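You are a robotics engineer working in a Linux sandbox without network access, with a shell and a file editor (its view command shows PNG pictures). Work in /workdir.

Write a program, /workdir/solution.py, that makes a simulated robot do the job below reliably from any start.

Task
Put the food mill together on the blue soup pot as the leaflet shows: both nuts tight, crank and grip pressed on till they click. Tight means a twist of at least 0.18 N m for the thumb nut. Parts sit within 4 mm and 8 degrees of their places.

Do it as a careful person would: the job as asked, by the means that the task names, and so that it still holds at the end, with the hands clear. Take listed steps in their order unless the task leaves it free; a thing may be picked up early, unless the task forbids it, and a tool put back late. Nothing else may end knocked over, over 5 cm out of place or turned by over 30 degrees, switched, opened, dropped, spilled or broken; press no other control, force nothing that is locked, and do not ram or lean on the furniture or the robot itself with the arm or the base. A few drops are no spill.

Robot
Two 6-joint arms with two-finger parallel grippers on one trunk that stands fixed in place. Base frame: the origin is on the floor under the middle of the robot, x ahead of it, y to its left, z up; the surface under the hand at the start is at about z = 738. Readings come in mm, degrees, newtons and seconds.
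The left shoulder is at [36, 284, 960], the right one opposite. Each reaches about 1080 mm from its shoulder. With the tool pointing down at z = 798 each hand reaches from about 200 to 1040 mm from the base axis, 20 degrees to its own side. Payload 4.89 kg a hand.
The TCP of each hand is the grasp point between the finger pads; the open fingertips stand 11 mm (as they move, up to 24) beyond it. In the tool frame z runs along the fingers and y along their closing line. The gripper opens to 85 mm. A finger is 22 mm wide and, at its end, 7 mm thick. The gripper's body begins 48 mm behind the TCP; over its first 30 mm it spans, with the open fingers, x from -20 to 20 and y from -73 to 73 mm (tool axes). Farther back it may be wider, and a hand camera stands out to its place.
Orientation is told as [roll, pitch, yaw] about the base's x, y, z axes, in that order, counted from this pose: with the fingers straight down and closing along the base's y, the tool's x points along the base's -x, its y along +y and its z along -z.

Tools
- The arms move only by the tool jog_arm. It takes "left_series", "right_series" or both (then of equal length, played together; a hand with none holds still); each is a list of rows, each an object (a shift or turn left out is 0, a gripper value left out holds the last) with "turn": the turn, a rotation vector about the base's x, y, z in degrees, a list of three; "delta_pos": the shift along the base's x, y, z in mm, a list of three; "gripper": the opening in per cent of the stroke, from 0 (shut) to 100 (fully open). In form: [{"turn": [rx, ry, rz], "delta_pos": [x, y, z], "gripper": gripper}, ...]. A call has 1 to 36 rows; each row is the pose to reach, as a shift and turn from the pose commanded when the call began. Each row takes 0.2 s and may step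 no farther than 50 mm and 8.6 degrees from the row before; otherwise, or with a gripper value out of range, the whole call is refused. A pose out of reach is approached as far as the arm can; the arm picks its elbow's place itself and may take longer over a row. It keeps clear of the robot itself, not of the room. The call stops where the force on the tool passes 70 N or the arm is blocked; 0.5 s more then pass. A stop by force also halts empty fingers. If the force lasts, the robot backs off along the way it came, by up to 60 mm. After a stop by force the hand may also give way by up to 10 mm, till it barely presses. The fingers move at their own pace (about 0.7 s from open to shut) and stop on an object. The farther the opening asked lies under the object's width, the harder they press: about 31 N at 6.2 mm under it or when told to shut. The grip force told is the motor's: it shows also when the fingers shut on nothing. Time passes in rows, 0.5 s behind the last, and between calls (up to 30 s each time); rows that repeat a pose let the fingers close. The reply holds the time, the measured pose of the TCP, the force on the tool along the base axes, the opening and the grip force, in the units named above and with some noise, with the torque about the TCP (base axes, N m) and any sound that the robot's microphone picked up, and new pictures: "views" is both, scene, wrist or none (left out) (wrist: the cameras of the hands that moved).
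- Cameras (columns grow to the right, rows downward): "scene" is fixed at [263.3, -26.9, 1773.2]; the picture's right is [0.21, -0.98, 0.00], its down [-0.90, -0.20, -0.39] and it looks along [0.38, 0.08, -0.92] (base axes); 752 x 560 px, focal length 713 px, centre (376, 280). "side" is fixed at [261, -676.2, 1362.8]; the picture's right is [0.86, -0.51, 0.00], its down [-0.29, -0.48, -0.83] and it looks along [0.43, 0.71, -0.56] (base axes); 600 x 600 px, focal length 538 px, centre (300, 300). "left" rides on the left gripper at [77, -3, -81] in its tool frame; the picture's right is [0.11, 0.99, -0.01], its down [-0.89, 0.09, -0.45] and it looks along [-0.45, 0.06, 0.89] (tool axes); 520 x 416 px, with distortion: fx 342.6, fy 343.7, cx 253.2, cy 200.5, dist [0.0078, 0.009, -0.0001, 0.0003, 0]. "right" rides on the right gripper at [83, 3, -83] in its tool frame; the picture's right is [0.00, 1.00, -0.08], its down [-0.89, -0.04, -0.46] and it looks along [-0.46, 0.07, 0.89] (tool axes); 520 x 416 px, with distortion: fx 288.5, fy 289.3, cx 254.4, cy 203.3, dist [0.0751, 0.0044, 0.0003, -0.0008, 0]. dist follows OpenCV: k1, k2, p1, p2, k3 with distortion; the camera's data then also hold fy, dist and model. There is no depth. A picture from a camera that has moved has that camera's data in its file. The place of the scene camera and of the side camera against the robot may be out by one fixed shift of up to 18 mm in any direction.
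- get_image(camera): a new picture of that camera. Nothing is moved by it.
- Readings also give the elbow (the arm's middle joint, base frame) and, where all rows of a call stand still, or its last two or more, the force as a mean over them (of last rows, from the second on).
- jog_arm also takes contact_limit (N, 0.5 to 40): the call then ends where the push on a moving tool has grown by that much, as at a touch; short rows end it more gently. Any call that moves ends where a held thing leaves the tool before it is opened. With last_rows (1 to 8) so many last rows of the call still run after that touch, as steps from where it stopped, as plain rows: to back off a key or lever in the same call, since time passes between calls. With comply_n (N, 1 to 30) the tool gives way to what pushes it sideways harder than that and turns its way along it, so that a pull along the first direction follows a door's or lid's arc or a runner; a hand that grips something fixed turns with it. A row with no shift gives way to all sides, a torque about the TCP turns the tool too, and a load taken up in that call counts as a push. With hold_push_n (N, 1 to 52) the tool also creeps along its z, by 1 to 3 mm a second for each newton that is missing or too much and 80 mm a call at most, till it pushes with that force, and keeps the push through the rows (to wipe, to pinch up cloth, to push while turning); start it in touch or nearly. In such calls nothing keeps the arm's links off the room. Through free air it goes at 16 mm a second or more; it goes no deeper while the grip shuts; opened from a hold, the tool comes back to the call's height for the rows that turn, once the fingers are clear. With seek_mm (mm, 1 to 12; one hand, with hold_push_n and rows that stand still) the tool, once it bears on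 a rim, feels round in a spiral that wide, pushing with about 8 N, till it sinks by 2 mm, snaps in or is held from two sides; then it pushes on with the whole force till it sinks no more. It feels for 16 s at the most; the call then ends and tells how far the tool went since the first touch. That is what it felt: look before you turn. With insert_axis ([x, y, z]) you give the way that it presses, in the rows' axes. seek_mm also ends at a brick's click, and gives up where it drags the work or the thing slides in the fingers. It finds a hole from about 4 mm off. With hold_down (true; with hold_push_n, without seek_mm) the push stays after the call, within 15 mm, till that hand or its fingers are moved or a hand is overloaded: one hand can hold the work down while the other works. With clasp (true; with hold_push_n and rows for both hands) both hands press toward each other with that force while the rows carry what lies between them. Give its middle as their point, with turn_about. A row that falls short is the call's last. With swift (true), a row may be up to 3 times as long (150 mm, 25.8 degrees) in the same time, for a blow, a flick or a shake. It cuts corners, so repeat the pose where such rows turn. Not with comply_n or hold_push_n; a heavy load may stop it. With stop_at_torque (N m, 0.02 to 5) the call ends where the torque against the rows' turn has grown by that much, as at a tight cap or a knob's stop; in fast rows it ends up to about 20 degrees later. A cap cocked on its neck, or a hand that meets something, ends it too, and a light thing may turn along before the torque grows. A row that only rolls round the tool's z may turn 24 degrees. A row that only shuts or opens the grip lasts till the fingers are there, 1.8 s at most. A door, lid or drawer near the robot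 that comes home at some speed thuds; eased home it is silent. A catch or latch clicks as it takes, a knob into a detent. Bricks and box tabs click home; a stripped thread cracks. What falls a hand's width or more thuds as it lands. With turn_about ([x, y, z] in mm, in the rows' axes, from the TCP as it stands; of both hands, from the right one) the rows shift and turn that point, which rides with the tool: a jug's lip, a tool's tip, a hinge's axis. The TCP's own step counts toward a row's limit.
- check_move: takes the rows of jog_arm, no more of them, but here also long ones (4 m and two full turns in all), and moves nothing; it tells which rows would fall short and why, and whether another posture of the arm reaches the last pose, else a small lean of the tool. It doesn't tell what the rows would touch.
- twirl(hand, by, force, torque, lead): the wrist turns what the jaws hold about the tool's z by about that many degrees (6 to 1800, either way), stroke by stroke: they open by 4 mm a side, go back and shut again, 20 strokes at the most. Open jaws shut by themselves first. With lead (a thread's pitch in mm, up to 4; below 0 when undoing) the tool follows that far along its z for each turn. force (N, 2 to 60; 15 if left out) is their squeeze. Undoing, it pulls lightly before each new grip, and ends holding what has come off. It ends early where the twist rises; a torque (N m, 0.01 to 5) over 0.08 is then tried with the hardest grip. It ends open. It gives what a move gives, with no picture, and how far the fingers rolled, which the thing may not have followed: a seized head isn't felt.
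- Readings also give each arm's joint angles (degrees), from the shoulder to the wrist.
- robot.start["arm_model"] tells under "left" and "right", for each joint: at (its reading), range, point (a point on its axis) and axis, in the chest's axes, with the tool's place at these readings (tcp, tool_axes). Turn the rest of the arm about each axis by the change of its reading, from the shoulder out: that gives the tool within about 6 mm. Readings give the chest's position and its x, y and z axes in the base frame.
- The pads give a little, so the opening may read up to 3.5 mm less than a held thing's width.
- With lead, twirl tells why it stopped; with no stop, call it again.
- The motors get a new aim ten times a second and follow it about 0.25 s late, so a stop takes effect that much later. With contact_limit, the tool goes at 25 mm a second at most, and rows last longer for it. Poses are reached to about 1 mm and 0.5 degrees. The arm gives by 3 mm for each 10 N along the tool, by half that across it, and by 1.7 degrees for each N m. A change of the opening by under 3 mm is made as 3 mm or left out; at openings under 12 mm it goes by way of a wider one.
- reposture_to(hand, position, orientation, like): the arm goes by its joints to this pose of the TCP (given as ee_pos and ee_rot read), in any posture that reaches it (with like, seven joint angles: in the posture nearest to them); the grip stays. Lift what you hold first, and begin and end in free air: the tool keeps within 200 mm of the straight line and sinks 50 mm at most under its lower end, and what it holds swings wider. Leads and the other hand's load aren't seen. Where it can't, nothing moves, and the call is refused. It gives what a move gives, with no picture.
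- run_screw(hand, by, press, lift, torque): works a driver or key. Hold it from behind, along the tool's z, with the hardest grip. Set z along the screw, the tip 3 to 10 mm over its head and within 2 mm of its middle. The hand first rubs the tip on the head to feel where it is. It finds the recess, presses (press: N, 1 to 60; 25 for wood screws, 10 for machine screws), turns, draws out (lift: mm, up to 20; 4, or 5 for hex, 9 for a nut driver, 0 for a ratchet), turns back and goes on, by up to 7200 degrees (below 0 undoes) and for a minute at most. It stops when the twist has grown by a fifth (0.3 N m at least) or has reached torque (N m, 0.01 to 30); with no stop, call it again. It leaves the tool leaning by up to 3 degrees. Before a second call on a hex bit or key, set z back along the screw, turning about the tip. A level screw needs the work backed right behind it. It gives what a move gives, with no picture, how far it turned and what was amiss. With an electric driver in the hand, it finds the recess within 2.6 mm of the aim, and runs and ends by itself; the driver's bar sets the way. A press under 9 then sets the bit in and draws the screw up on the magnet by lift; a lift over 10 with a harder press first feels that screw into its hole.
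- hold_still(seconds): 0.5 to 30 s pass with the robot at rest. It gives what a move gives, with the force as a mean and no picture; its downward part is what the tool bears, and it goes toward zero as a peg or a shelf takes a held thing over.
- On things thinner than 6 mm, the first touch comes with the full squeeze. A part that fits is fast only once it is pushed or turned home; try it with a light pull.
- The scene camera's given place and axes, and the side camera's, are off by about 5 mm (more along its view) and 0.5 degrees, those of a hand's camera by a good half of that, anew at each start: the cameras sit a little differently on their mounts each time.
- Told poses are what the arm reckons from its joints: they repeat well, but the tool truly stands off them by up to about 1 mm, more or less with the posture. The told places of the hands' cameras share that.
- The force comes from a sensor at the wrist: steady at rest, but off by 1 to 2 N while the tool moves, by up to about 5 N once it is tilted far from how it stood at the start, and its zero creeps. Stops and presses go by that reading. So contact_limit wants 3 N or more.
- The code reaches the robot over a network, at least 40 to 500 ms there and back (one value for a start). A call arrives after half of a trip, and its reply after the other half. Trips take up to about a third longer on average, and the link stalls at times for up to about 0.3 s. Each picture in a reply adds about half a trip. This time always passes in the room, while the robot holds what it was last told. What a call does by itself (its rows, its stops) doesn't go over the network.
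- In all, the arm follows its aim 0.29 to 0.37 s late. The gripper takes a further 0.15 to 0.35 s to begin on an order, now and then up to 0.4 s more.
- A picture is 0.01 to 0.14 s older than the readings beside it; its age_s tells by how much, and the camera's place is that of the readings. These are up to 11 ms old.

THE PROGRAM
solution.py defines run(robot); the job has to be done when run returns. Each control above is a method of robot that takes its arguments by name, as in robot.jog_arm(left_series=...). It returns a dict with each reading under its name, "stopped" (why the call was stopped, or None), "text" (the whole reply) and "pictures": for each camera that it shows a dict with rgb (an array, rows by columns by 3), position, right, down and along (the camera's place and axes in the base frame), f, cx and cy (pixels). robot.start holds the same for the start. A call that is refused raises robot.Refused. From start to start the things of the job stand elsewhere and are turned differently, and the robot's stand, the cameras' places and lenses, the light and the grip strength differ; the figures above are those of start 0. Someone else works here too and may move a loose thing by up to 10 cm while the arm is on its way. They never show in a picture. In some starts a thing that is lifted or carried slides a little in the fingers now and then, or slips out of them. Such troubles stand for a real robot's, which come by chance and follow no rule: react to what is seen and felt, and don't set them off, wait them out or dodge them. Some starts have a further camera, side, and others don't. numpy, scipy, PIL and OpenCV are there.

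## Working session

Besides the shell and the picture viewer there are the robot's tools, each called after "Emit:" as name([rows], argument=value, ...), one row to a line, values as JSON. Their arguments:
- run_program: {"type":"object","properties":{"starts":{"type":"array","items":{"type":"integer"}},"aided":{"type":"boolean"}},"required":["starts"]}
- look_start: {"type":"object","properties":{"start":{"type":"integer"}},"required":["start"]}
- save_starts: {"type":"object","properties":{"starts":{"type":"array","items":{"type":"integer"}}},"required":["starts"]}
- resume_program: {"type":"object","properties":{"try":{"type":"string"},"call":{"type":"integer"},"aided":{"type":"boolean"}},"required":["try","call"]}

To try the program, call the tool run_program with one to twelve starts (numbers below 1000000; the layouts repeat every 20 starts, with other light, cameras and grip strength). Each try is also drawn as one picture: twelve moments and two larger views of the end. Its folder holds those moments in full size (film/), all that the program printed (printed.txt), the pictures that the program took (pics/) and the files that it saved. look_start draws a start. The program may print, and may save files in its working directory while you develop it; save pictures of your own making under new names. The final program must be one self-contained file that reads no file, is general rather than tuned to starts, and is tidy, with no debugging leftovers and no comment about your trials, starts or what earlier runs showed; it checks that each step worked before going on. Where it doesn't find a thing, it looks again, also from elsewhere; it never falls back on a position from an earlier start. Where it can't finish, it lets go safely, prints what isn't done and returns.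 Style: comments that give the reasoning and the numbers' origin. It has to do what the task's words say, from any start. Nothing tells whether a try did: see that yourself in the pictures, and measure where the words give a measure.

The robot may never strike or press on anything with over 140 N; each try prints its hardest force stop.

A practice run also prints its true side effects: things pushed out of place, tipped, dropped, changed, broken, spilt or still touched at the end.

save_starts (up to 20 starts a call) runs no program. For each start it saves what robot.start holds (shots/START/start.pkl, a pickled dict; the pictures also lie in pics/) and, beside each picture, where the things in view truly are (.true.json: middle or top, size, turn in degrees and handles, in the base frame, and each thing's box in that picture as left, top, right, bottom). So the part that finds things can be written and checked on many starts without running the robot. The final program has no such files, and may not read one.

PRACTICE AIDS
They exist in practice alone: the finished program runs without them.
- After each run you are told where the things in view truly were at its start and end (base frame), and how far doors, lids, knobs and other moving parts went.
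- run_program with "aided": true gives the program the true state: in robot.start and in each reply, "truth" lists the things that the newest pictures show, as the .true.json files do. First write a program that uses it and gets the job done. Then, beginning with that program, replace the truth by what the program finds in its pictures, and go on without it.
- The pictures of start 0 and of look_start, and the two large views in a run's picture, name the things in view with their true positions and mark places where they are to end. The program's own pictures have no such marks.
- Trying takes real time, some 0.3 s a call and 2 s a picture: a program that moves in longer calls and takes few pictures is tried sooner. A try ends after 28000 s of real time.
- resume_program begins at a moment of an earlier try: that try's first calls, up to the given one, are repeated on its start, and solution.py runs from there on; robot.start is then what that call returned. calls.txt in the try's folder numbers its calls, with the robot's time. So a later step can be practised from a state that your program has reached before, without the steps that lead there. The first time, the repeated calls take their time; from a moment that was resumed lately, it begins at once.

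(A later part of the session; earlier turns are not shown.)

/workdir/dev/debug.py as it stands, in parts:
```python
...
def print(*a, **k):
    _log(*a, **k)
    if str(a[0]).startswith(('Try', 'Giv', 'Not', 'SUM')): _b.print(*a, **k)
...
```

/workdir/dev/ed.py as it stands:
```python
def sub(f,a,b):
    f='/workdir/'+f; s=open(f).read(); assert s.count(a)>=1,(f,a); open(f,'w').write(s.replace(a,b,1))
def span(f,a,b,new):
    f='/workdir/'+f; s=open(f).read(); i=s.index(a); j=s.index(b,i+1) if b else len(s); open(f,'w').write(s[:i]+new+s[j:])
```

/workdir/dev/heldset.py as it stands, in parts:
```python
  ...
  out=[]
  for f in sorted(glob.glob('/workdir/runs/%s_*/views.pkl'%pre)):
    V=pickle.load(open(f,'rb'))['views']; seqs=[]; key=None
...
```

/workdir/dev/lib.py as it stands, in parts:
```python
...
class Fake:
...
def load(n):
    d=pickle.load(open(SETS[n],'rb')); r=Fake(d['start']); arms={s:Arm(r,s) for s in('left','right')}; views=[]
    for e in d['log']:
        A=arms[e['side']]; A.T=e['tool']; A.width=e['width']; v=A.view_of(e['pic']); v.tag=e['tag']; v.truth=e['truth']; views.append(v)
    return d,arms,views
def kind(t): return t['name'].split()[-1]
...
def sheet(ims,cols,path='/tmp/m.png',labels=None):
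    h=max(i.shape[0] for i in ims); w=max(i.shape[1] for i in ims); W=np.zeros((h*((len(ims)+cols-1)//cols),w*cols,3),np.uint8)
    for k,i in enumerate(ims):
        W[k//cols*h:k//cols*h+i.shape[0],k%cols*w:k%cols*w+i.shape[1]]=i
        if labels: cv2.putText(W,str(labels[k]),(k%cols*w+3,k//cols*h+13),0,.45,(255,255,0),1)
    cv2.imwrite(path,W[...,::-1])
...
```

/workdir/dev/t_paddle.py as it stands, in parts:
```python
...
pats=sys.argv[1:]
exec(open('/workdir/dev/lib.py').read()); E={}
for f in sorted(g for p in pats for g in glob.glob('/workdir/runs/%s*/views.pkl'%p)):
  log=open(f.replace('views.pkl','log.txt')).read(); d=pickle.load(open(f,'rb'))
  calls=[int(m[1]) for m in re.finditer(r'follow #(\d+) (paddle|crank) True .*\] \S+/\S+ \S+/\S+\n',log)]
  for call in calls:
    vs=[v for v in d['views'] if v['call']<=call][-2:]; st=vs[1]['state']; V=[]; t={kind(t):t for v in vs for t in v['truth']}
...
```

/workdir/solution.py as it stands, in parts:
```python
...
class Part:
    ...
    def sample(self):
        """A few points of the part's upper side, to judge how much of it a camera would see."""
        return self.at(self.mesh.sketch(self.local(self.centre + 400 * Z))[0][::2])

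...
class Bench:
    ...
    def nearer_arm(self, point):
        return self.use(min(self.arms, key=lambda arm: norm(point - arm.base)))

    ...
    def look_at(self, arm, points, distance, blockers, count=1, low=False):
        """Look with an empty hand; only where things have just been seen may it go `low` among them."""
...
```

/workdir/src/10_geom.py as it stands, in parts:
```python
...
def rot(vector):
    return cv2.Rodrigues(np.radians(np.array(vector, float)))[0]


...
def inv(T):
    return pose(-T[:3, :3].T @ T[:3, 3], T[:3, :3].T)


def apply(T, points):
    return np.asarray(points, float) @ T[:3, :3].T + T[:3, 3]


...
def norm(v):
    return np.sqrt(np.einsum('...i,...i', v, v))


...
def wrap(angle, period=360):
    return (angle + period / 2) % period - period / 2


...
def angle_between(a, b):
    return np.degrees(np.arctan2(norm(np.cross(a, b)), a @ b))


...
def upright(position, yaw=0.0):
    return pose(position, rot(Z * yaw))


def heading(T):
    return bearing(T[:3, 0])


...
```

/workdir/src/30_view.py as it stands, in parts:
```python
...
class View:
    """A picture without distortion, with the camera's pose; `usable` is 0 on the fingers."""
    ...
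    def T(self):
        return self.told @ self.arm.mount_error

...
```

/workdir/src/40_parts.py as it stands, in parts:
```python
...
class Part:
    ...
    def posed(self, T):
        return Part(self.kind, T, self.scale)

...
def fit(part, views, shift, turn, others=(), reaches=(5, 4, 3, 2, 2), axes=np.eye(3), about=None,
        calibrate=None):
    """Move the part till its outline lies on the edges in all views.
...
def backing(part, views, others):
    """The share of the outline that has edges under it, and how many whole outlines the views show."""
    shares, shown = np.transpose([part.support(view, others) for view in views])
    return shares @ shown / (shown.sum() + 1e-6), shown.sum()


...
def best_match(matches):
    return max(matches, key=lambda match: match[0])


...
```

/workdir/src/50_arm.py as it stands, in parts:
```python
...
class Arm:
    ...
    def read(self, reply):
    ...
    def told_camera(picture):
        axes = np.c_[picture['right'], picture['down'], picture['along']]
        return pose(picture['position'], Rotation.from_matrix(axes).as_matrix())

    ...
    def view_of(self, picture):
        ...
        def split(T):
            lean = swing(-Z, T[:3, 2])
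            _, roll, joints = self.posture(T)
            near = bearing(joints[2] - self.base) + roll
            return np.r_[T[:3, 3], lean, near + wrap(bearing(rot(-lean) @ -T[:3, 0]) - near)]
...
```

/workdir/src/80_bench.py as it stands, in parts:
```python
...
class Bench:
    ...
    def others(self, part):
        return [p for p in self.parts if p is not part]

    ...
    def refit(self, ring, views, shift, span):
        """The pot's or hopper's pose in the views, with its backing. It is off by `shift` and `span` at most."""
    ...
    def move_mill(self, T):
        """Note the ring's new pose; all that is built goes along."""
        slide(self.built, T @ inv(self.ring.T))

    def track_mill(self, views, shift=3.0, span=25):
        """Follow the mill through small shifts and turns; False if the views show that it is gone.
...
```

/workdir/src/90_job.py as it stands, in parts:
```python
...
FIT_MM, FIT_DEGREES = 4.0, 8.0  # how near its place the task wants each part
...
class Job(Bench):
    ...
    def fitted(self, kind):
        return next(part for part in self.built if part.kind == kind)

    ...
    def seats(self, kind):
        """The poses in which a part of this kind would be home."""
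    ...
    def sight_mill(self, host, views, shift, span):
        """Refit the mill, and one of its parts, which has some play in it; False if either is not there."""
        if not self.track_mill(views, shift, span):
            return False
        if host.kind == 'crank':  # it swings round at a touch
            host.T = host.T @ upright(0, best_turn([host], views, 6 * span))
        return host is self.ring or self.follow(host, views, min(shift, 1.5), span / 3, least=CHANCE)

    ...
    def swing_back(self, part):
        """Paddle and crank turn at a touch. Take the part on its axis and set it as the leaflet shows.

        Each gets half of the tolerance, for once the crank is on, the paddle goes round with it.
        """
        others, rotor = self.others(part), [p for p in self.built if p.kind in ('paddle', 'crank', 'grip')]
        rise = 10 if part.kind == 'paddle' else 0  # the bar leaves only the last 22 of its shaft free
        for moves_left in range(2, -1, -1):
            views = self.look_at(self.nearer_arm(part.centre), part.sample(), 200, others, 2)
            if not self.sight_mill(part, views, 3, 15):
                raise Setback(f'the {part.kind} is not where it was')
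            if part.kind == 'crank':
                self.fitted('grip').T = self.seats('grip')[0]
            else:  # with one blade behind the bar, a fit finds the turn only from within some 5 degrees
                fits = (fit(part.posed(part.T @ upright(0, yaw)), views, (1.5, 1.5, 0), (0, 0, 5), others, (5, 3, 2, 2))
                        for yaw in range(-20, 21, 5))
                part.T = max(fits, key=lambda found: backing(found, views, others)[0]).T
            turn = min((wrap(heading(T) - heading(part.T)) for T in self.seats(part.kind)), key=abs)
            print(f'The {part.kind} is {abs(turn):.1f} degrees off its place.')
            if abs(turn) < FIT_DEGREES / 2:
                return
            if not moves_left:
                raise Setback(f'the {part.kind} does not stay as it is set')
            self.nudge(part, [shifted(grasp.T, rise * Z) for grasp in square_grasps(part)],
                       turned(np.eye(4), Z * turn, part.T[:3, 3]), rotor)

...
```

```bash
cd /workdir; for n in 198 200 203; do echo == $n; grep -E "ASKEW|degrees off its place\.$|NUDGE.*paddle" runs/033_start$n/log.txt | cut -c1-60 | tr '\n' ';'; echo; done; cat > dev/padyaw.py <<'E'
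import sys
pat=sys.argv[1]
exec(open('/workdir/dev/lib.py').read())
for f in sorted(glob.glob('/workdir/runs/%s_*/views.pkl'%pat)):
    d=pickle.load(open(f,'rb')); out=[]; last=None
    for v in d['views']:
        t={kind(t):t for t in v['truth']}; n=len(v['state']['built'])
        if n>=3 and 'paddle' in t and 'hopper' in t and norm(np.subtract(t['paddle']['centre'],t['hopper']['centre']))<36:
            a=wrap(t['paddle']['yaw']-t['hopper']['yaw'],180)
            if last is None or abs(a-last)>1: out.append('#%d:%+d'%(v['call'],a)); last=a
    print(f.split('/')[3],*out)
E
python3 dev/padyaw.py 033
```

```text
== 198
NUDGE #367 t=0 cpu=85 paddle[684.9 -96.6 788. ] y4.1 t0.0;ASKEW -9;The paddle is 5.3 degrees off its place.;NUDGE #380 t=0 cpu=86 paddle[684.2 -97.3 788. ] y-1.0 t0.0;The paddle is 0.2 degrees off its place.;The crank is 1.4 degrees off its place.;
== 200
NUDGE #358 t=0 cpu=54 paddle[694.9  72.  784.3] y-81.3 t0.0;ASKEW 8;The paddle is 14.9 degrees off its place.;NUDGE #371 t=0 cpu=56 paddle[695.1  71.6 784.3] y-64.2 t0.0;The paddle is 4.1 degrees off its place.;NUDGE #384 t=0 cpu=57 paddle[694.7  71.6 784.3] y-83.1 t0.0;The paddle is 3.6 degrees off its place.;The crank is 0.1 degrees off its place.;
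== 203
NUDGE #382 t=0 cpu=57 paddle[790.6  25.4 791.4] y68.0 t0.0;ASKEW -9;The paddle is 3.5 degrees off its place.;The crank is 4.1 degrees off its place.;The crank is 0.3 degrees off its place.;
033_start198 #154:+1 #378:-7 #391:-2
033_start200 #145:+0 #291:+2 #358:+4 #369:+12 #382:-3 #395:+1
033_start203 #145:+2 #393:-6 #479:-10 #534:-7
```

```bash
cd /workdir && python3 build.py && cp solution.py final_candidate_2.py && grep -c -i "truth\|open(\|pickle\|debug\|askew hook\|_log" solution.py
```

```text
2064 lines
0
```

Emit:
run_program(starts=[208,209,210,211,212,213,214,215,216,217])

```text
start 208: the program ran to its end; ended at 1426 s after 546 calls; force stops 0; side effects: none; picture: runs/034_start208/film.png
truly, at the start (base frame, mm): blue soup pot middle [724.0, -82.0, 769.0], turned -105.0 degrees; mill hopper middle [786.0, 194.0, 780.0], turned -66.0 degrees; sieve disc middle [807.0, -286.0, 753.0], turned -150.0 degrees; mill paddle middle [808.0, -464.0, 783.0], turned -136.0 degrees; mill spring middle [587.0, 178.0, 756.0], turned 64.0 degrees; bridge bar middle [670.0, -343.0, 747.0], turned -28.0 degrees; thumb nut middle [624.0, -403.0, 750.0], turned 42.0 degrees; thumb nut middle [558.0, -420.0, 750.0], turned 40.0 degrees; mill crank middle [703.0, -482.0, 745.0], turned -12.0 degrees; red crank grip middle [621.0, 211.0, 755.0], turned 100.0 degrees; beech board middle [746.0, 211.0, 738.0], turned -107.0 degrees; cherry board middle [706.0, -327.0, 738.0], turned -99.0 degrees
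truly, at the end (base frame, mm): blue soup pot middle [724.0, -82.0, 769.0], turned -105.0 degrees; mill hopper middle [695.0, -74.0, 814.0], turned -106.0 degrees; sieve disc middle [724.0, -81.0, 790.0], turned -132.0 degrees; mill paddle middle [724.0, -81.0, 823.0], turned -103.0 degrees; mill spring middle [724.0, -80.0, 820.0], turned 16.0 degrees; bridge bar middle [724.0, -82.0, 838.0], turned 73.0 degrees; thumb nut middle [749.0, 1.0, 850.0], turned -36.0 degrees; thumb nut middle [699.0, -166.0, 850.0], turned -52.0 degrees; mill crank middle [717.0, -105.0, 864.0], turned -107.0 degrees; red crank grip middle [709.0, -132.0, 880.0], turned 86.0 degrees
The hopper is on.
The disc is on.
The paddle is on.
The spring is on.
Trying again: the bar has slipped out of the fingers.
The bar is on.
The nut took a twist of 0.28 N m.
The nut is on.
Trying again: the nut has slipped out of the fingers.
The nut took a twist of 0.26 N m.
The nut is on.
The paddle is 4.1 degrees off its place.
The paddle is 0.2 degrees off its place.
The crank is on.
The grip is on.
The mill is 0.6 mm and 4.1 degrees off its place on the pot.
The mill is 1.1 mm and 0.5 degrees off its place on the pot.
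The crank is 0.3 degrees off its place.

start 209: the program ran to its end; ended at 1405 s after 494 calls; force stops 0; side effects: none; picture: runs/034_start209/film.png
truly, at the start (base frame, mm): blue soup pot middle [674.0, -8.0, 776.0], turned 14.0 degrees; mill hopper middle [752.0, 278.0, 787.0], turned 136.0 degrees; sieve disc middle [713.0, -192.0, 758.0], turned -89.0 degrees; mill paddle middle [790.0, -346.0, 791.0], turned -14.0 degrees; mill spring middle [580.0, 323.0, 761.0], turned -76.0 degrees; bridge bar middle [611.0, -248.0, 753.0], turned -68.0 degrees; thumb nut middle [575.0, -301.0, 755.0], turned -55.0 degrees; thumb nut middle [552.0, -358.0, 755.0], turned 94.0 degrees; mill crank middle [532.0, -171.0, 760.0], turned -68.0 degrees; red crank grip middle [559.0, 200.0, 761.0], turned -133.0 degrees; cherry board middle [646.0, -238.0, 743.0], turned -87.0 degrees; beech board middle [721.0, 269.0, 743.0], turned -99.0 degrees
truly, at the end (base frame, mm): blue soup pot middle [674.0, -8.0, 776.0], turned 15.0 degrees; mill hopper middle [666.0, 22.0, 824.0], turned -166.0 degrees; sieve disc middle [675.0, -9.0, 798.0], turned -75.0 degrees; mill paddle middle [675.0, -9.0, 834.0], turned 13.0 degrees; mill spring middle [675.0, -8.0, 830.0], turned -92.0 degrees; bridge bar middle [674.0, -9.0, 850.0], turned 14.0 degrees; thumb nut middle [764.0, 13.0, 862.0], turned -62.0 degrees; thumb nut middle [584.0, -32.0, 862.0], turned 85.0 degrees; mill crank middle [649.0, -16.0, 877.0], turned -165.0 degrees; red crank grip middle [620.0, -23.0, 894.0], turned 159.0 degrees
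The hopper is on.
The disc is on.
The paddle is on.
The spring is on.
The bar is on.
The nut took a twist of 0.34 N m.
The nut is on.
The nut took a twist of 0.26 N m.
The nut is on.
The paddle is 7.0 degrees off its place.
The paddle is 1.4 degrees off its place.
The crank is on.
The grip is on.
The mill is 3.2 mm and 5.6 degrees off its place on the pot.
The mill is 0.7 mm and 0.3 degrees off its place on the pot.
The crank is 0.0 degrees off its place.

start 210: the program ran to its end; ended at 1681 s after 581 calls; force stops 0; side effects: none; picture: runs/034_start210/film.png
truly, at the start (base frame, mm): blue soup pot middle [790.0, -69.0, 783.0], turned -162.0 degrees; mill hopper middle [735.0, 175.0, 795.0], turned -54.0 degrees; sieve disc middle [769.0, -220.0, 768.0], turned -146.0 degrees; mill paddle middle [810.0, -360.0, 799.0], turned 93.0 degrees; mill spring middle [619.0, 168.0, 771.0], turned -65.0 degrees; bridge bar middle [668.0, -352.0, 762.0], turned -90.0 degrees; thumb nut middle [742.0, -487.0, 754.0], turned 31.0 degrees; thumb nut middle [539.0, -474.0, 754.0], turned -180.0 degrees; mill crank middle [580.0, -262.0, 770.0], turned 105.0 degrees; red crank grip middle [626.0, 117.0, 770.0], turned -123.0 degrees; cherry board middle [702.0, -299.0, 752.0], turned -85.0 degrees; beech board middle [742.0, 185.0, 752.0], turned -82.0 degrees
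truly, at the end (base frame, mm): blue soup pot middle [784.0, -66.0, 783.0], turned -159.0 degrees; mill hopper middle [773.0, -38.0, 828.0], turned -160.0 degrees; sieve disc middle [783.0, -66.0, 804.0], turned -142.0 degrees; mill paddle middle [784.0, -66.0, 838.0], turned -157.0 degrees; mill spring middle [784.0, -65.0, 834.0], turned -72.0 degrees; bridge bar middle [783.0, -67.0, 853.0], turned 20.0 degrees; thumb nut middle [701.0, -97.0, 865.0], turned -63.0 degrees; thumb nut middle [866.0, -36.0, 865.0], turned 78.0 degrees; mill crank middle [759.0, -74.0, 879.0], turned -161.0 degrees; red crank grip middle [733.0, -83.0, 895.0], turned 162.0 degrees
The hopper is on.
The disc is on.
Trying again: the paddle does not go onto its seat.
The paddle is on.
Trying again: the spring has been moved.
The spring is on.
The bar is on.
The nut took a twist of 0.30 N m.
The nut is on.
The nut took a twist of 0.29 N m.
The nut is on.
The paddle is 3.0 degrees off its place.
The crank is on.
The grip is on.
The mill is 3.2 mm and 7.4 degrees off its place on the pot.
The mill is 0.7 mm and 0.0 degrees off its place on the pot.
The crank is 1.9 degrees off its place.

start 211: the program ran to its end; ended at 1366 s after 513 calls; force stops 0; side effects: none; picture: runs/034_start211/film.png
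truly, at the start (base frame, mm): blue soup pot middle [774.0, 76.0, 776.0], turned 164.0 degrees; mill hopper middle [859.0, 358.0, 787.0], turned -138.0 degrees; sieve disc middle [862.0, -86.0, 758.0], turned -93.0 degrees; mill paddle middle [905.0, -290.0, 791.0], turned -97.0 degrees; mill spring middle [693.0, 333.0, 761.0], turned -119.0 degrees; bridge bar middle [799.0, -208.0, 752.0], turned -160.0 degrees; thumb nut middle [760.0, -311.0, 755.0], turned 49.0 degrees; thumb nut middle [631.0, -249.0, 750.0], turned -92.0 degrees; mill crank middle [658.0, -140.0, 760.0], turned 117.0 degrees; red crank grip middle [676.0, 469.0, 751.0], turned 172.0 degrees; beech board middle [819.0, 348.0, 742.0], turned -110.0 degrees; cherry board middle [775.0, -178.0, 742.0], turned -85.0 degrees
truly, at the end (base frame, mm): blue soup pot middle [774.0, 76.0, 776.0], turned 164.0 degrees; mill hopper middle [782.0, 108.0, 825.0], turned 165.0 degrees; sieve disc middle [774.0, 76.0, 799.0], turned -84.0 degrees; mill paddle middle [775.0, 76.0, 835.0], turned -14.0 degrees; mill spring middle [774.0, 77.0, 832.0], turned -139.0 degrees; bridge bar middle [774.0, 76.0, 851.0], turned 165.0 degrees; thumb nut middle [865.0, 51.0, 864.0], turned -29.0 degrees; thumb nut middle [682.0, 100.0, 864.0], turned 28.0 degrees; mill crank middle [748.0, 85.0, 880.0], turned 162.0 degrees; red crank grip middle [720.0, 94.0, 897.0], turned -92.0 degrees
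The hopper is on.
The disc is on.
The paddle is on.
The spring is on.
The bar is on.
The nut took a twist of 0.27 N m.
The nut is on.
The nut took a twist of 0.26 N m.
The nut is on.
The paddle is 1.7 degrees off its place.
The crank is on.
The grip is on.
The mill is 3.3 mm and 7.9 degrees off its place on the pot.
The mill is 3.3 mm and 0.2 degrees off its place on the pot.
The mill is 1.5 mm and 0.4 degrees off its place on the pot.
The crank is 3.2 degrees off its place.

start 212: the program ran to its end; ended at 2134 s after 803 calls; force stops 0; side effects: none; picture: runs/034_start212/film.png
truly, at the start (base frame, mm): blue soup pot middle [728.0, 79.0, 774.0], turned -177.0 degrees; mill hopper middle [675.0, 340.0, 785.0], turned 108.0 degrees; sieve disc middle [728.0, -128.0, 757.0], turned 90.0 degrees; mill paddle middle [608.0, -120.0, 789.0], turned -131.0 degrees; mill spring middle [526.0, 292.0, 760.0], turned 112.0 degrees; bridge bar middle [648.0, -331.0, 751.0], turned 97.0 degrees; thumb nut middle [592.0, -344.0, 744.0], turned -171.0 degrees; thumb nut middle [538.0, -221.0, 754.0], turned 10.0 degrees; mill crank middle [782.0, -236.0, 759.0], turned 160.0 degrees; red crank grip middle [540.0, 357.0, 760.0], turned -108.0 degrees; beech board middle [669.0, 328.0, 742.0], turned -92.0 degrees; cherry board middle [648.0, -196.0, 742.0], turned -91.0 degrees
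truly, at the end (base frame, mm): blue soup pot middle [729.0, 81.0, 774.0], turned -175.0 degrees; mill hopper middle [725.0, 112.0, 820.0], turned -175.0 degrees; sieve disc middle [727.0, 81.0, 795.0], turned 116.0 degrees; mill paddle middle [727.0, 82.0, 830.0], turned -174.0 degrees; mill spring middle [727.0, 83.0, 827.0], turned 100.0 degrees; bridge bar middle [727.0, 81.0, 846.0], turned -175.0 degrees; thumb nut middle [818.0, 88.0, 858.0], turned -176.0 degrees; thumb nut middle [637.0, 73.0, 858.0], turned -114.0 degrees; mill crank middle [701.0, 78.0, 873.0], turned -172.0 degrees; red crank grip middle [672.0, 74.0, 889.0], turned 37.0 degrees
The hopper is on.
The disc is on.
Trying again: the paddle has slipped out of the fingers.
The paddle is on.
The spring is on.
The bar is on.
The nut took a twist of 0.26 N m.
The nut is on.
The nut took a twist of 0.28 N m.
The nut is on.
The paddle is 0.2 degrees off its place.
The crank is on.
The grip is on.
The mill is 4.2 mm and 7.3 degrees off its place on the pot.
The mill is 2.6 mm and 4.3 degrees off its place on the pot.
The mill is 1.5 mm and 0.7 degrees off its place on the pot.
The crank is 2.8 degrees off its place.

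start 213: the program ran to its end; ended at 1379 s after 498 calls; force stops 0; side effects: none; picture: runs/034_start213/film.png
truly, at the start (base frame, mm): blue soup pot middle [643.0, -82.0, 781.0], turned 147.0 degrees; mill hopper middle [808.0, 274.0, 792.0], turned -2.0 degrees; sieve disc middle [819.0, -258.0, 764.0], turned -150.0 degrees; mill paddle middle [885.0, -445.0, 791.0], turned -165.0 degrees; mill spring middle [656.0, 310.0, 767.0], turned 61.0 degrees; bridge bar middle [709.0, -346.0, 758.0], turned 68.0 degrees; thumb nut middle [582.0, -346.0, 761.0], turned -136.0 degrees; thumb nut middle [672.0, -325.0, 761.0], turned -76.0 degrees; mill crank middle [581.0, -255.0, 763.0], turned -131.0 degrees; red crank grip middle [621.0, 211.0, 766.0], turned 106.0 degrees; cherry board middle [722.0, -332.0, 749.0], turned -102.0 degrees; beech board middle [760.0, 237.0, 749.0], turned -92.0 degrees
truly, at the end (base frame, mm): blue soup pot middle [644.0, -82.0, 781.0], turned 147.0 degrees; mill hopper middle [663.0, -57.0, 828.0], turned 146.0 degrees; sieve disc middle [646.0, -83.0, 803.0], turned -144.0 degrees; mill paddle middle [647.0, -84.0, 838.0], turned 143.0 degrees; mill spring middle [647.0, -83.0, 834.0], turned 25.0 degrees; bridge bar middle [645.0, -84.0, 854.0], turned -34.0 degrees; thumb nut middle [721.0, -134.0, 866.0], turned -155.0 degrees; thumb nut middle [570.0, -32.0, 866.0], turned -99.0 degrees; mill crank middle [625.0, -68.0, 881.0], turned 145.0 degrees; red crank grip middle [601.0, -52.0, 897.0], turned 142.0 degrees
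The hopper is on.
The disc is on.
The paddle is on.
The spring is on.
The bar is on.
The nut took a twist of 0.26 N m.
The nut is on.
The nut took a twist of 0.31 N m.
The nut is on.
The paddle is 4.1 degrees off its place.
The paddle is 1.5 degrees off its place.
The crank is on.
The grip is on.
The mill is 2.1 mm and 3.4 degrees off its place on the pot.
The mill is 1.0 mm and 0.2 degrees off its place on the pot.
The crank is 0.8 degrees off its place.

start 214: the program ran to its end; ended at 1514 s after 529 calls; force stops 0; side effects: none; picture: runs/034_start214/film.png
truly, at the start (base frame, mm): blue soup pot middle [734.0, 105.0, 774.0], turned -80.0 degrees; mill hopper middle [723.0, 402.0, 785.0], turned -160.0 degrees; sieve disc middle [609.0, -240.0, 758.0], turned -111.0 degrees; mill paddle middle [854.0, -286.0, 785.0], turned -55.0 degrees; mill spring middle [584.0, 463.0, 761.0], turned -35.0 degrees; bridge bar middle [719.0, -150.0, 753.0], turned 140.0 degrees; thumb nut middle [613.0, -93.0, 755.0], turned 4.0 degrees; thumb nut middle [765.0, -314.0, 745.0], turned -152.0 degrees; mill crank middle [781.0, -91.0, 760.0], turned -29.0 degrees; red crank grip middle [582.0, 324.0, 761.0], turned 58.0 degrees; beech board middle [715.0, 389.0, 743.0], turned -95.0 degrees; cherry board middle [752.0, -140.0, 743.0], turned -90.0 degrees
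truly, at the end (base frame, mm): blue soup pot middle [733.0, 104.0, 774.0], turned -79.0 degrees; mill hopper middle [761.0, 108.0, 819.0], turned 100.0 degrees; sieve disc middle [731.0, 101.0, 795.0], turned -84.0 degrees; mill paddle middle [731.0, 102.0, 828.0], turned -71.0 degrees; mill spring middle [730.0, 102.0, 825.0], turned -90.0 degrees; bridge bar middle [731.0, 103.0, 844.0], turned 100.0 degrees; thumb nut middle [747.0, 16.0, 856.0], turned 50.0 degrees; thumb nut middle [716.0, 189.0, 856.0], turned -76.0 degrees; mill crank middle [726.0, 127.0, 870.0], turned 101.0 degrees; red crank grip middle [721.0, 154.0, 886.0], turned 55.0 degrees
The hopper is on.
The disc is on.
The paddle is on.
The spring is on.
The bar is on.
The nut took a twist of 0.26 N m.
The nut is on.
The nut took a twist of 0.28 N m.
The nut is on.
The paddle is 9.6 degrees off its place.
The paddle is 0.3 degrees off its place.
The crank is on.
The grip is on.
The mill is 3.7 mm and 2.6 degrees off its place on the pot.
The mill is 2.5 mm and 1.0 degrees off its place on the pot.
The mill is 2.4 mm and 0.1 degrees off its place on the pot.
The crank is 4.5 degrees off its place.
The crank is 0.2 degrees off its place.

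start 215: the program ran to its end; ended at 1272 s after 482 calls; force stops 0; side effects: none; picture: runs/034_start215/film.png
truly, at the start (base frame, mm): blue soup pot middle [738.0, 12.0, 778.0], turned -156.0 degrees; mill hopper middle [767.0, 266.0, 789.0], turned 86.0 degrees; sieve disc middle [844.0, -206.0, 761.0], turned -64.0 degrees; mill paddle middle [820.0, -382.0, 793.0], turned -28.0 degrees; mill spring middle [622.0, 311.0, 764.0], turned 162.0 degrees; bridge bar middle [638.0, -208.0, 756.0], turned -177.0 degrees; thumb nut middle [598.0, -285.0, 758.0], turned -166.0 degrees; thumb nut middle [583.0, -428.0, 748.0], turned 53.0 degrees; mill crank middle [646.0, -326.0, 763.0], turned -24.0 degrees; red crank grip middle [619.0, 177.0, 764.0], turned 34.0 degrees; beech board middle [741.0, 284.0, 746.0], turned -90.0 degrees; cherry board middle [740.0, -258.0, 746.0], turned -96.0 degrees
truly, at the end (base frame, mm): blue soup pot middle [738.0, 12.0, 778.0], turned -156.0 degrees; mill hopper middle [751.0, -17.0, 824.0], turned 25.0 degrees; sieve disc middle [737.0, 12.0, 799.0], turned -47.0 degrees; mill paddle middle [737.0, 12.0, 834.0], turned 26.0 degrees; mill spring middle [738.0, 12.0, 830.0], turned 137.0 degrees; bridge bar middle [738.0, 11.0, 849.0], turned -155.0 degrees; thumb nut middle [656.0, -26.0, 862.0], turned 41.0 degrees; thumb nut middle [819.0, 49.0, 862.0], turned -87.0 degrees; mill crank middle [761.0, 23.0, 876.0], turned 25.0 degrees; red crank grip middle [787.0, 35.0, 893.0], turned 66.0 degrees
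The hopper is on.
The disc is on.
The paddle is on.
The spring is on.
The bar is on.
The nut took a twist of 0.28 N m.
The nut is on.
The nut took a twist of 0.28 N m.
The nut is on.
The paddle is 3.1 degrees off its place.
The crank is on.
The grip is on.
The mill is 2.5 mm and 6.9 degrees off its place on the pot.
The mill is 1.1 mm and 2.5 degrees off its place on the pot.
The crank is 0.4 degrees off its place.

start 216: the program ran to its end; ended at 1500 s after 573 calls; force stops 0; side effects: none; picture: runs/034_start216/film.png
truly, at the start (base frame, mm): blue soup pot middle [707.0, -12.0, 770.0], turned -111.0 degrees; mill hopper middle [782.0, 342.0, 781.0], turned -108.0 degrees; sieve disc middle [777.0, -185.0, 755.0], turned 90.0 degrees; mill paddle middle [692.0, -418.0, 775.0], turned -1.0 degrees; mill spring middle [634.0, 379.0, 758.0], turned 28.0 degrees; bridge bar middle [791.0, -412.0, 746.0], turned 88.0 degrees; thumb nut middle [705.0, -171.0, 752.0], turned -164.0 degrees; thumb nut middle [576.0, -171.0, 752.0], turned 15.0 degrees; mill crank middle [603.0, -369.0, 757.0], turned 121.0 degrees; red crank grip middle [608.0, 269.0, 757.0], turned 86.0 degrees; cherry board middle [711.0, -251.0, 740.0], turned -90.0 degrees; beech board middle [752.0, 306.0, 740.0], turned -115.0 degrees
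truly, at the end (base frame, mm): blue soup pot middle [706.0, -10.0, 770.0], turned -111.0 degrees; mill hopper middle [678.0, 0.0, 814.0], turned -111.0 degrees; sieve disc middle [706.0, -12.0, 790.0], turned 104.0 degrees; mill paddle middle [707.0, -11.0, 823.0], turned 77.0 degrees; mill spring middle [708.0, -11.0, 820.0], turned 25.0 degrees; bridge bar middle [707.0, -11.0, 838.0], turned -111.0 degrees; thumb nut middle [737.0, 69.0, 850.0], turned 76.0 degrees; thumb nut middle [674.0, -91.0, 850.0], turned -49.0 degrees; mill crank middle [698.0, -34.0, 864.0], turned -111.0 degrees; red crank grip middle [688.0, -60.0, 880.0], turned 154.0 degrees
The hopper is on.
The disc is on.
The paddle is on.
Trying again: the spring has slipped out of the fingers.
Trying again: the spring has slipped out of the fingers.
The spring is on.
The bar is on.
The nut took a twist of 0.29 N m.
The nut is on.
The nut took a twist of 0.31 N m.
The nut is on.
The paddle is 0.2 degrees off its place.
The crank is on.
The grip is on.
The mill is 3.8 mm and 7.8 degrees off its place on the pot.
The mill is 1.4 mm and 3.3 degrees off its place on the pot.
The mill is 0.7 mm and 0.1 degrees off its place on the pot.
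The crank is 1.1 degrees off its place.

start 217: the program ran to its end; ended at 1610 s after 573 calls; force stops 0; side effects: none; picture: runs/034_start217/film.png
truly, at the start (base frame, mm): blue soup pot middle [743.0, 15.0, 767.0], turned -86.0 degrees; mill hopper middle [778.0, 266.0, 779.0], turned -30.0 degrees; sieve disc middle [846.0, -144.0, 752.0], turned 67.0 degrees; mill paddle middle [909.0, -262.0, 783.0], turned -12.0 degrees; mill spring middle [602.0, 380.0, 744.0], turned 7.0 degrees; bridge bar middle [756.0, -239.0, 747.0], turned 90.0 degrees; thumb nut middle [895.0, -401.0, 738.0], turned 132.0 degrees; thumb nut middle [705.0, -401.0, 738.0], turned -135.0 degrees; mill crank middle [675.0, -192.0, 754.0], turned -103.0 degrees; red crank grip middle [554.0, 300.0, 744.0], turned -26.0 degrees; cherry board middle [764.0, -241.0, 736.0], turned -85.0 degrees; beech board middle [763.0, 286.0, 736.0], turned -92.0 degrees
truly, at the end (base frame, mm): blue soup pot middle [743.0, 16.0, 767.0], turned -86.0 degrees; mill hopper middle [713.0, 12.0, 812.0], turned -85.0 degrees; sieve disc middle [744.0, 13.0, 788.0], turned 70.0 degrees; mill paddle middle [743.0, 14.0, 821.0], turned 95.0 degrees; mill spring middle [744.0, 14.0, 818.0], turned -26.0 degrees; bridge bar middle [743.0, 13.0, 837.0], turned 95.0 degrees; thumb nut middle [735.0, 101.0, 848.0], turned 138.0 degrees; thumb nut middle [750.0, -73.0, 848.0], turned -73.0 degrees; mill crank middle [746.0, -11.0, 863.0], turned -84.0 degrees; red crank grip middle [749.0, -39.0, 879.0], turned 0.0 degrees
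The hopper is on.
The disc is on.
The paddle is on.
The spring is on.
The bar is on.
The nut took a twist of 0.28 N m.
The nut is on.
The nut took a twist of 0.29 N m.
The nut is on.
The paddle is 4.5 degrees off its place.
The paddle is 1.0 degrees off its place.
The crank is on.
The grip is on.
The mill is 1.9 mm and 8.5 degrees off its place on the pot.
The mill is 1.8 mm and 0.0 degrees off its place on the pot.
The mill is 0.6 mm and 0.5 degrees off its place on the pot.
The crank is 1.3 degrees off its place.
```

```bash
cd /workdir && cmp solution.py final_candidate_2.py; python3 build.py dev/debug.py
```

```text
2138 lines
```

Emit:
run_program(starts=[214,216], aided=true)

```text
start 214: the program ran to its end; ended at 1423 s after 515 calls; force stops 0; side effects: none; picture: runs/035_start214/film.png
truly, at the start (base frame, mm): blue soup pot middle [702.0, 108.0, 776.0], turned -73.0 degrees; mill hopper middle [717.0, 405.0, 787.0], turned -158.0 degrees; sieve disc middle [598.0, -259.0, 758.0], turned -102.0 degrees; mill paddle middle [856.0, -279.0, 786.0], turned -55.0 degrees; mill spring middle [575.0, 459.0, 761.0], turned -33.0 degrees; bridge bar middle [692.0, -153.0, 753.0], turned 98.0 degrees; thumb nut middle [580.0, -95.0, 755.0], turned 149.0 degrees; thumb nut middle [765.0, -314.0, 745.0], turned -152.0 degrees; mill crank middle [736.0, -101.0, 760.0], turned -80.0 degrees; red crank grip middle [576.0, 325.0, 761.0], turned 126.0 degrees; beech board middle [709.0, 391.0, 743.0], turned -93.0 degrees; cherry board middle [725.0, -139.0, 743.0], turned -81.0 degrees
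truly, at the end (base frame, mm): blue soup pot middle [702.0, 108.0, 776.0], turned -73.0 degrees; mill hopper middle [733.0, 116.0, 823.0], turned 107.0 degrees; sieve disc middle [703.0, 107.0, 797.0], turned -72.0 degrees; mill paddle middle [703.0, 106.0, 833.0], turned -74.0 degrees; mill spring middle [702.0, 107.0, 829.0], turned -74.0 degrees; bridge bar middle [702.0, 107.0, 849.0], turned 107.0 degrees; thumb nut middle [728.0, 18.0, 861.0], turned -134.0 degrees; thumb nut middle [676.0, 195.0, 861.0], turned -43.0 degrees; mill crank middle [695.0, 133.0, 876.0], turned 106.0 degrees; red crank grip middle [687.0, 161.0, 893.0], turned 29.0 degrees
SUM done 9 calls 515 pics 130 cpu 77

start 216: the program ran to its end; ended at 1455 s after 556 calls; force stops 0; side effects: none; picture: runs/035_start216/film.png
truly, at the start (base frame, mm): blue soup pot middle [707.0, -12.0, 770.0], turned -111.0 degrees; mill hopper middle [782.0, 342.0, 781.0], turned -108.0 degrees; sieve disc middle [777.0, -185.0, 755.0], turned 90.0 degrees; mill paddle middle [692.0, -418.0, 775.0], turned -1.0 degrees; mill spring middle [634.0, 379.0, 758.0], turned 28.0 degrees; bridge bar middle [791.0, -412.0, 746.0], turned 88.0 degrees; thumb nut middle [705.0, -171.0, 752.0], turned -164.0 degrees; thumb nut middle [576.0, -171.0, 752.0], turned 15.0 degrees; mill crank middle [603.0, -369.0, 757.0], turned 121.0 degrees; red crank grip middle [608.0, 269.0, 757.0], turned 86.0 degrees; cherry board middle [711.0, -251.0, 740.0], turned -90.0 degrees; beech board middle [752.0, 306.0, 740.0], turned -115.0 degrees
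truly, at the end (base frame, mm): blue soup pot middle [708.0, -11.0, 770.0], turned -109.0 degrees; mill hopper middle [681.0, -2.0, 814.0], turned -110.0 degrees; sieve disc middle [710.0, -12.0, 790.0], turned 105.0 degrees; mill paddle middle [710.0, -12.0, 823.0], turned 68.0 degrees; mill spring middle [710.0, -11.0, 820.0], turned -5.0 degrees; bridge bar middle [709.0, -12.0, 838.0], turned -110.0 degrees; thumb nut middle [738.0, 69.0, 850.0], turned 146.0 degrees; thumb nut middle [680.0, -93.0, 850.0], turned -51.0 degrees; mill crank middle [702.0, -35.0, 864.0], turned -109.0 degrees; red crank grip middle [693.0, -61.0, 880.0], turned 151.0 degrees
Trying again: the paddle has slipped out of the fingers.
SUM done 9 calls 556 pics 144 cpu 108
```

```bash
cd /workdir && python3 build.py; python3 dev/padyaw.py 035; for n in 214 216; do grep twirl runs/034_start$n/calls.txt | tail -1; awk -v t=$(grep twirl runs/034_start$n/calls.txt | tail -1 | cut -d' ' -f1) '/get_image/{k++; if($1>t) printf "%d:%d ",k,$1}' runs/034_start$n/calls.txt; echo; done; ls runs/034_start214/pics | tail -3; cat runs/034_start214/pics/$(ls runs/034_start214/pics | grep json | tail -1) | tr -d ' \n' | cut -c1-400
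```

```text
2064 lines
035_start214 #146:+3 #375:+6 #388:+0
035_start216 #188:+1 #298:+3 #334:+6 #413:-3
347 1118.0 s twirl
95:358 96:360 97:362 98:371 99:373 100:376 101:379 102:382 103:386 104:390 105:392 106:395 107:399 108:408 109:410 110:412 111:430 112:433 113:436 114:439 115:443 116:445 117:447 118:451 119:460 120:462 121:464 122:480 123:482 124:485 125:494 126:496 127:499 128:508 129:510 130:512 131:514 132:516 133:525 134:527 
410 1150.7 s twirl
110:427 111:429 112:431 113:434 114:437 115:440 116:443 117:447 118:449 119:452 120:456 121:464 122:466 123:468 124:484 125:487 126:490 127:493 128:497 129:499 130:501 131:505 132:513 133:515 134:518 135:533 136:535 137:539 138:549 139:551 140:555 141:565 142:567 143:569 144:571 
580_left.png
582_left.json
582_left.png
{"position":[755.8,184.5,1061.1],"right":[0.932,-0.3604,-0.0401],"down":[-0.329,-0.8869,0.3243],"along":[-0.1524,-0.2891,-0.9451],"f":307.6,"cx":263.8,"cy":206.3,"fy":308.1,"dist":[0.0751,-0.0138,-0.0004,0.0003,0],"model":"radial","age_s":0.024}
```

```bash
cd /workdir && cat > /tmp/q.py <<'E'
import json
exec(open('/workdir/dev/lib.py').read()); ims=[];lab=[]
for n,c,yaw,ks in ((214,(731,102,793),100,(98,99,105,106,108,109,130,131)),(216,(707,-11,790),-111,(110,111,117,118,121,122,143,144))):
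    F=sorted(f for f in glob.glob(f'/workdir/runs/034_start{n}/pics/*.png') if '/000_' not in f)
    for k in ks:
        f=F[k-1]; P=json.load(open(f[:-3]+'json')); K=np.array([[P['f'],0,P['cx']],[0,P['fy'],P['cy']],[0,0,1]])
        rgb=cv2.undistort(cv2.imread(f)[...,::-1].copy(),K,np.array(P['dist'])); g=np.mgrid[-62:62:.5,-62:62:.5,:1].T[0]*[1,-1,1]@rot(Z*yaw).T+c
        q=apply(inv(Arm.told_camera(P)),g)@K.T; im=cv2.remap(rgb,np.float32(q[...,:2]/q[...,2:]),None,cv2.INTER_CUBIC); ims.append(np.uint8(255*(im/255)**.65)); lab.append(f'{n}:{k}')
sheet(ims,8,'/tmp/v.png',lab)
E
python3 /tmp/q.py
```

```text
(no output)
```

View /tmp/v.png

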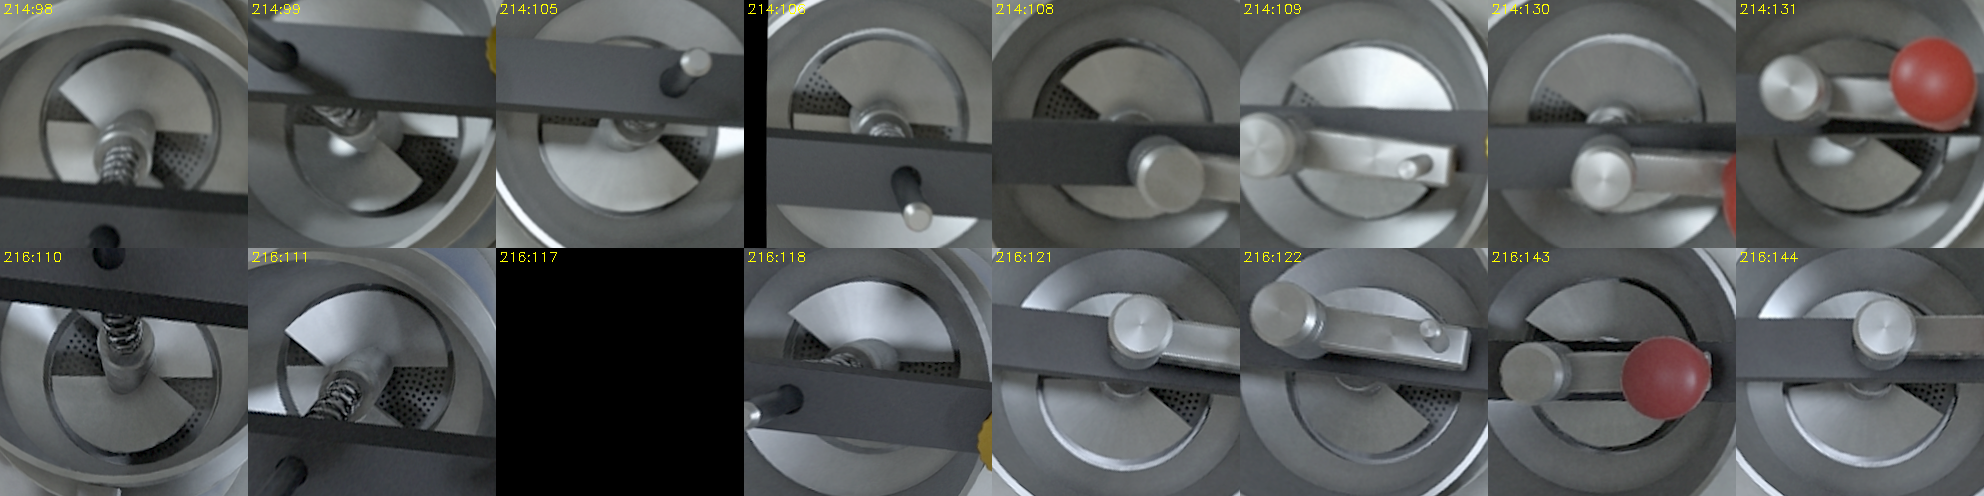

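```bash
cd /workdir && cat > /tmp/q.py <<'E'
import json,re
exec(open('/workdir/dev/lib.py').read())
d=pickle.load(open('/workdir/runs/035_start216/views.pkl','rb')); log=open('/workdir/runs/035_start216/log.txt').read()
F=sorted(f for f in glob.glob(f'/workdir/runs/034_start216/pics/*.png') if '/000_' not in f)
for which,ks,hs in ((0,(110,111),(-111,-114,-118)),(1,(143,144),(-111,))):
  for h in hs:
    st=d['states'][int(re.findall(r'SWING_BACK #(\d+)',log)[which])]; job=Job(Fake(d['start'])); job.built=[Part(*p) for p in st['built']]; V=[]
    for k in ks:
        f=F[k-1]; P=json.load(open(f[:-3]+'json')); P['rgb']=cv2.imread(f)[...,::-1].copy(); i='right' in f; a=job.arms[i]; a.mount_error,a.white=st['arms'][i]['mount_error'],st['arms'][i]['white']; V.append(a.view_of(P))
    job.move_mill(upright([707,-11,0],h)); p=job.fitted('paddle'); p.T=upright(p.T[:3,3],-111); O=job.others(p)
    r=job.refit(job.ring,V,3,15); job.sight_mill(p,V,3,15)
    R=sorted({(round(float(backing(q,V,O)[0]),2),round(float(heading(q.T)))) for y in range(-20,21,5) for q in [fit(p.posed(p.T@upright(0,y)),V,(1.5,1.5,0),(0,0,5),O,(5,3,2,2))]})[::-1]
    print(ks,h,'ring',r[0][:2,3],'%.1f %.2f/%.2f'%(heading(r[0]),*r[1:]),'paddle',R[:4])
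E
python3 /tmp/q.py
```

```text
(110, 111) -111 ring [705.88 -10.26] -117.5 0.58/1.27 paddle [(0.74, -109), (0.71, -118), (0.7, -118), (0.6, -98)]
(110, 111) -114 ring [705.88 -10.26] -117.5 0.59/1.26 paddle [(0.74, -109), (0.71, -118), (0.61, -101), (0.6, -96)]
(110, 111) -118 ring [705.89 -10.27] -117.5 0.60/1.28 paddle [(0.74, -109), (0.71, -118), (0.61, -97), (0.61, -101)]
(143, 144) -111 ring [706.4  -11.08] -111.5 0.85/1.32 paddle [(0.91, -103), (0.91, -104), (0.84, -94), (0.82, -91)]
```

```bash
cd /workdir && cat > /tmp/q.py <<'E'
import re
exec(open('/workdir/dev/lib.py').read())
for f in sorted(g for p in ('032','033','035') for g in glob.glob('/workdir/runs/%s*/views.pkl'%p)):
  log=open(f.replace('views.pkl','log.txt')).read(); d=pickle.load(open(f,'rb')); out=[]
  for m in re.finditer(r'follow #(\d+) (paddle|crank) True .*\] \S+/\S+ \S+/\S+\n',log):
    vs=[v for v in d['views'] if v['call']<=int(m[1])][-2:]; st=vs[1]['state']; V=[]; t={kind(t):t for v in vs for t in v['truth']}
    if 'paddle' not in t or len(st['built']) not in (8,10): continue
    for v in vs:
        a=st['arms'][v['side']=='right']; im=cv2.imdecode(v['png'],-1); V.append(View(im[...,:3].copy(),im[...,3].copy(),v['K'],v['told'],type('A',(),a)))
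    job=Job.__new__(Job); job.built=[Part(*p) for p in st['built']]; job.loose=[]; p=job.fitted('paddle'); job.track_mill(V,3,15); O=job.others(p)
    s,q=best_match((backing(q,V,O)[0],q) for y in range(-20,21,5) for q in [fit(p.posed(p.T@upright(0,y)),V,(1.5,1.5,0),(0,0,5),O,(5,3,2,2))])
    out.append('%s r%.2f p%.2f e%+.0f sl%s'%('held' if a['held'] else len(st['built']),backing(job.ring,V,job.others(job.ring))[0],s,wrap(heading(q.T)-t['paddle']['yaw'],180),'/'.join('%.0f'%angle_between(v.eye-p.T[:3,3],Z) for v in V)))
  print(f.split('/')[3][-3:],' | '.join(out))
E
python3 /tmp/q.py
```

```text
196 8 r0.76 p0.72 e-1 sl18/34 | 8 r0.74 p0.80 e+2 sl30/19 | held r0.75 p0.75 e+1 sl25/34 | 10 r0.80 p0.75 e+1 sl10/39
199 8 r0.74 p0.72 e+2 sl35/35 | 8 r0.77 p0.72 e+2 sl35/35 | held r0.75 p0.71 e+1 sl32/33 | 10 r0.79 p0.87 e+0 sl15/16
200 8 r0.77 p0.67 e+3 sl35/36 | 8 r0.71 p0.63 e+1 sl16/36 | held r0.80 p0.82 e-1 sl21/24 | 10 r0.77 p0.76 e+1 sl10/33
205 8 r0.80 p0.78 e+1 sl35/25 | 8 r0.79 p0.77 e+2 sl35/26 | held r0.77 p0.82 e+0 sl18/46 | 10 r0.82 p0.88 e-1 sl16/17
198 8 r0.74 p0.72 e+2 sl33/33 | 8 r0.76 p0.73 e+2 sl33/33 | held r0.65 p0.75 e+1 sl22/28 | 10 r0.82 p0.89 e-1 sl13/18
200 8 r0.67 p0.72 e+3 sl35/22 | 8 r0.68 p0.74 e-0 sl35/22 | 8 r0.71 p0.74 e+3 sl35/22 | held r0.76 p0.79 e-0 sl19/23 | 10 r0.75 p0.85 e-1 sl14/26
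203 8 r0.73 p0.65 e+3 sl35/36 | held r0.86 p0.84 e-1 sl19/28 | 10 r0.78 p0.86 e-1 sl19/26 | 10 r0.77 p0.75 e+1 sl12/34
214 8 r0.76 p0.70 e-0 sl34/36 | 8 r0.77 p0.70 e-2 sl35/35 | held r0.78 p0.74 e+0 sl31/25 | 10 r0.80 p0.80 e-1 sl17/21
216 8 r0.63 p0.73 e+2 sl36/37 | 8 r0.65 p0.79 e+2 sl36/36 | held r0.80 p0.86 e+1 sl24/28 | 10 r0.77 p0.86 e-1 sl18/32
```

```bash
cd /workdir && python3 - <<'E'
exec(open('/workdir/dev/ed.py').read())
f='src/90_job.py'
sub(f,"Each gets half of the tolerance, for once the crank is on, the paddle goes round with it.",
      "Each gets a third of the tolerance: once the crank is on, the paddle goes round with it, so it\n        ends off by its own error, the crank's, and that with which the crank was pressed on.")
sub(f,"abs(turn) < FIT_DEGREES / 2","abs(turn) < FIT_DEGREES / 3")
sub(f,"""            views = self.look_at(self.nearer_arm(part.centre), part.sample(), 200, others, 2)
""","""            # Aimed at the crank's place, the views are steep; at a slant, a blade's height feigns a turn.
            top = Part('crank', self.seats('crank')[0], part.scale).sample()
            views = self.look_at(self.nearer_arm(part.centre), top, 200, others, 2)
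""")
sub(f,"# with one blade behind the bar, a fit","# with the blades half behind the bar, a fit")
E
python3 build.py && cp solution.py final_candidate_3.py; sed -n '/def swing_back/,/the whole/p' solution.py
```

```text
2067 lines
    def swing_back(self, part):
        """Paddle and crank turn at a touch. Take the part on its axis and set it as the leaflet shows.

        Each gets a third of the tolerance: once the crank is on, the paddle goes round with it, so it
        ends off by its own error, the crank's, and that with which the crank was pressed on.
        """
        others, rotor = self.others(part), [p for p in self.built if p.kind in ('paddle', 'crank', 'grip')]
        rise = 10 if part.kind == 'paddle' else 0  # the bar leaves only the last 22 of its shaft free
        for moves_left in range(2, -1, -1):
            # Aimed at the crank's place, the views are steep; at a slant, a blade's height feigns a turn.
            top = Part('crank', self.seats('crank')[0], part.scale).sample()
            views = self.look_at(self.nearer_arm(part.centre), top, 200, others, 2)
            if not self.sight_mill(part, views, 3, 15):
                raise Setback(f'the {part.kind} is not where it was')
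            if part.kind == 'crank':
                self.fitted('grip').T = self.seats('grip')[0]
            else:  # with the blades half behind the bar, a fit finds the turn only from within some 5 degrees
                fits = (fit(part.posed(part.T @ upright(0, yaw)), views, (1.5, 1.5, 0), (0, 0, 5), others, (5, 3, 2, 2))
                        for yaw in range(-20, 21, 5))
                part.T = max(fits, key=lambda found: backing(found, views, others)[0]).T
            turn = min((wrap(heading(T) - heading(part.T)) for T in self.seats(part.kind)), key=abs)
            print(f'The {part.kind} is {abs(turn):.1f} degrees off its place.')
            if abs(turn) < FIT_DEGREES / 3:
                return
            if not moves_left:
                raise Setback(f'the {part.kind} does not stay as it is set')
            self.nudge(part, [shifted(grasp.T, rise * Z) for grasp in square_grasps(part)],
                       turned(np.eye(4), Z * turn, part.T[:3, 3]), rotor)

    # ---- the whole
```

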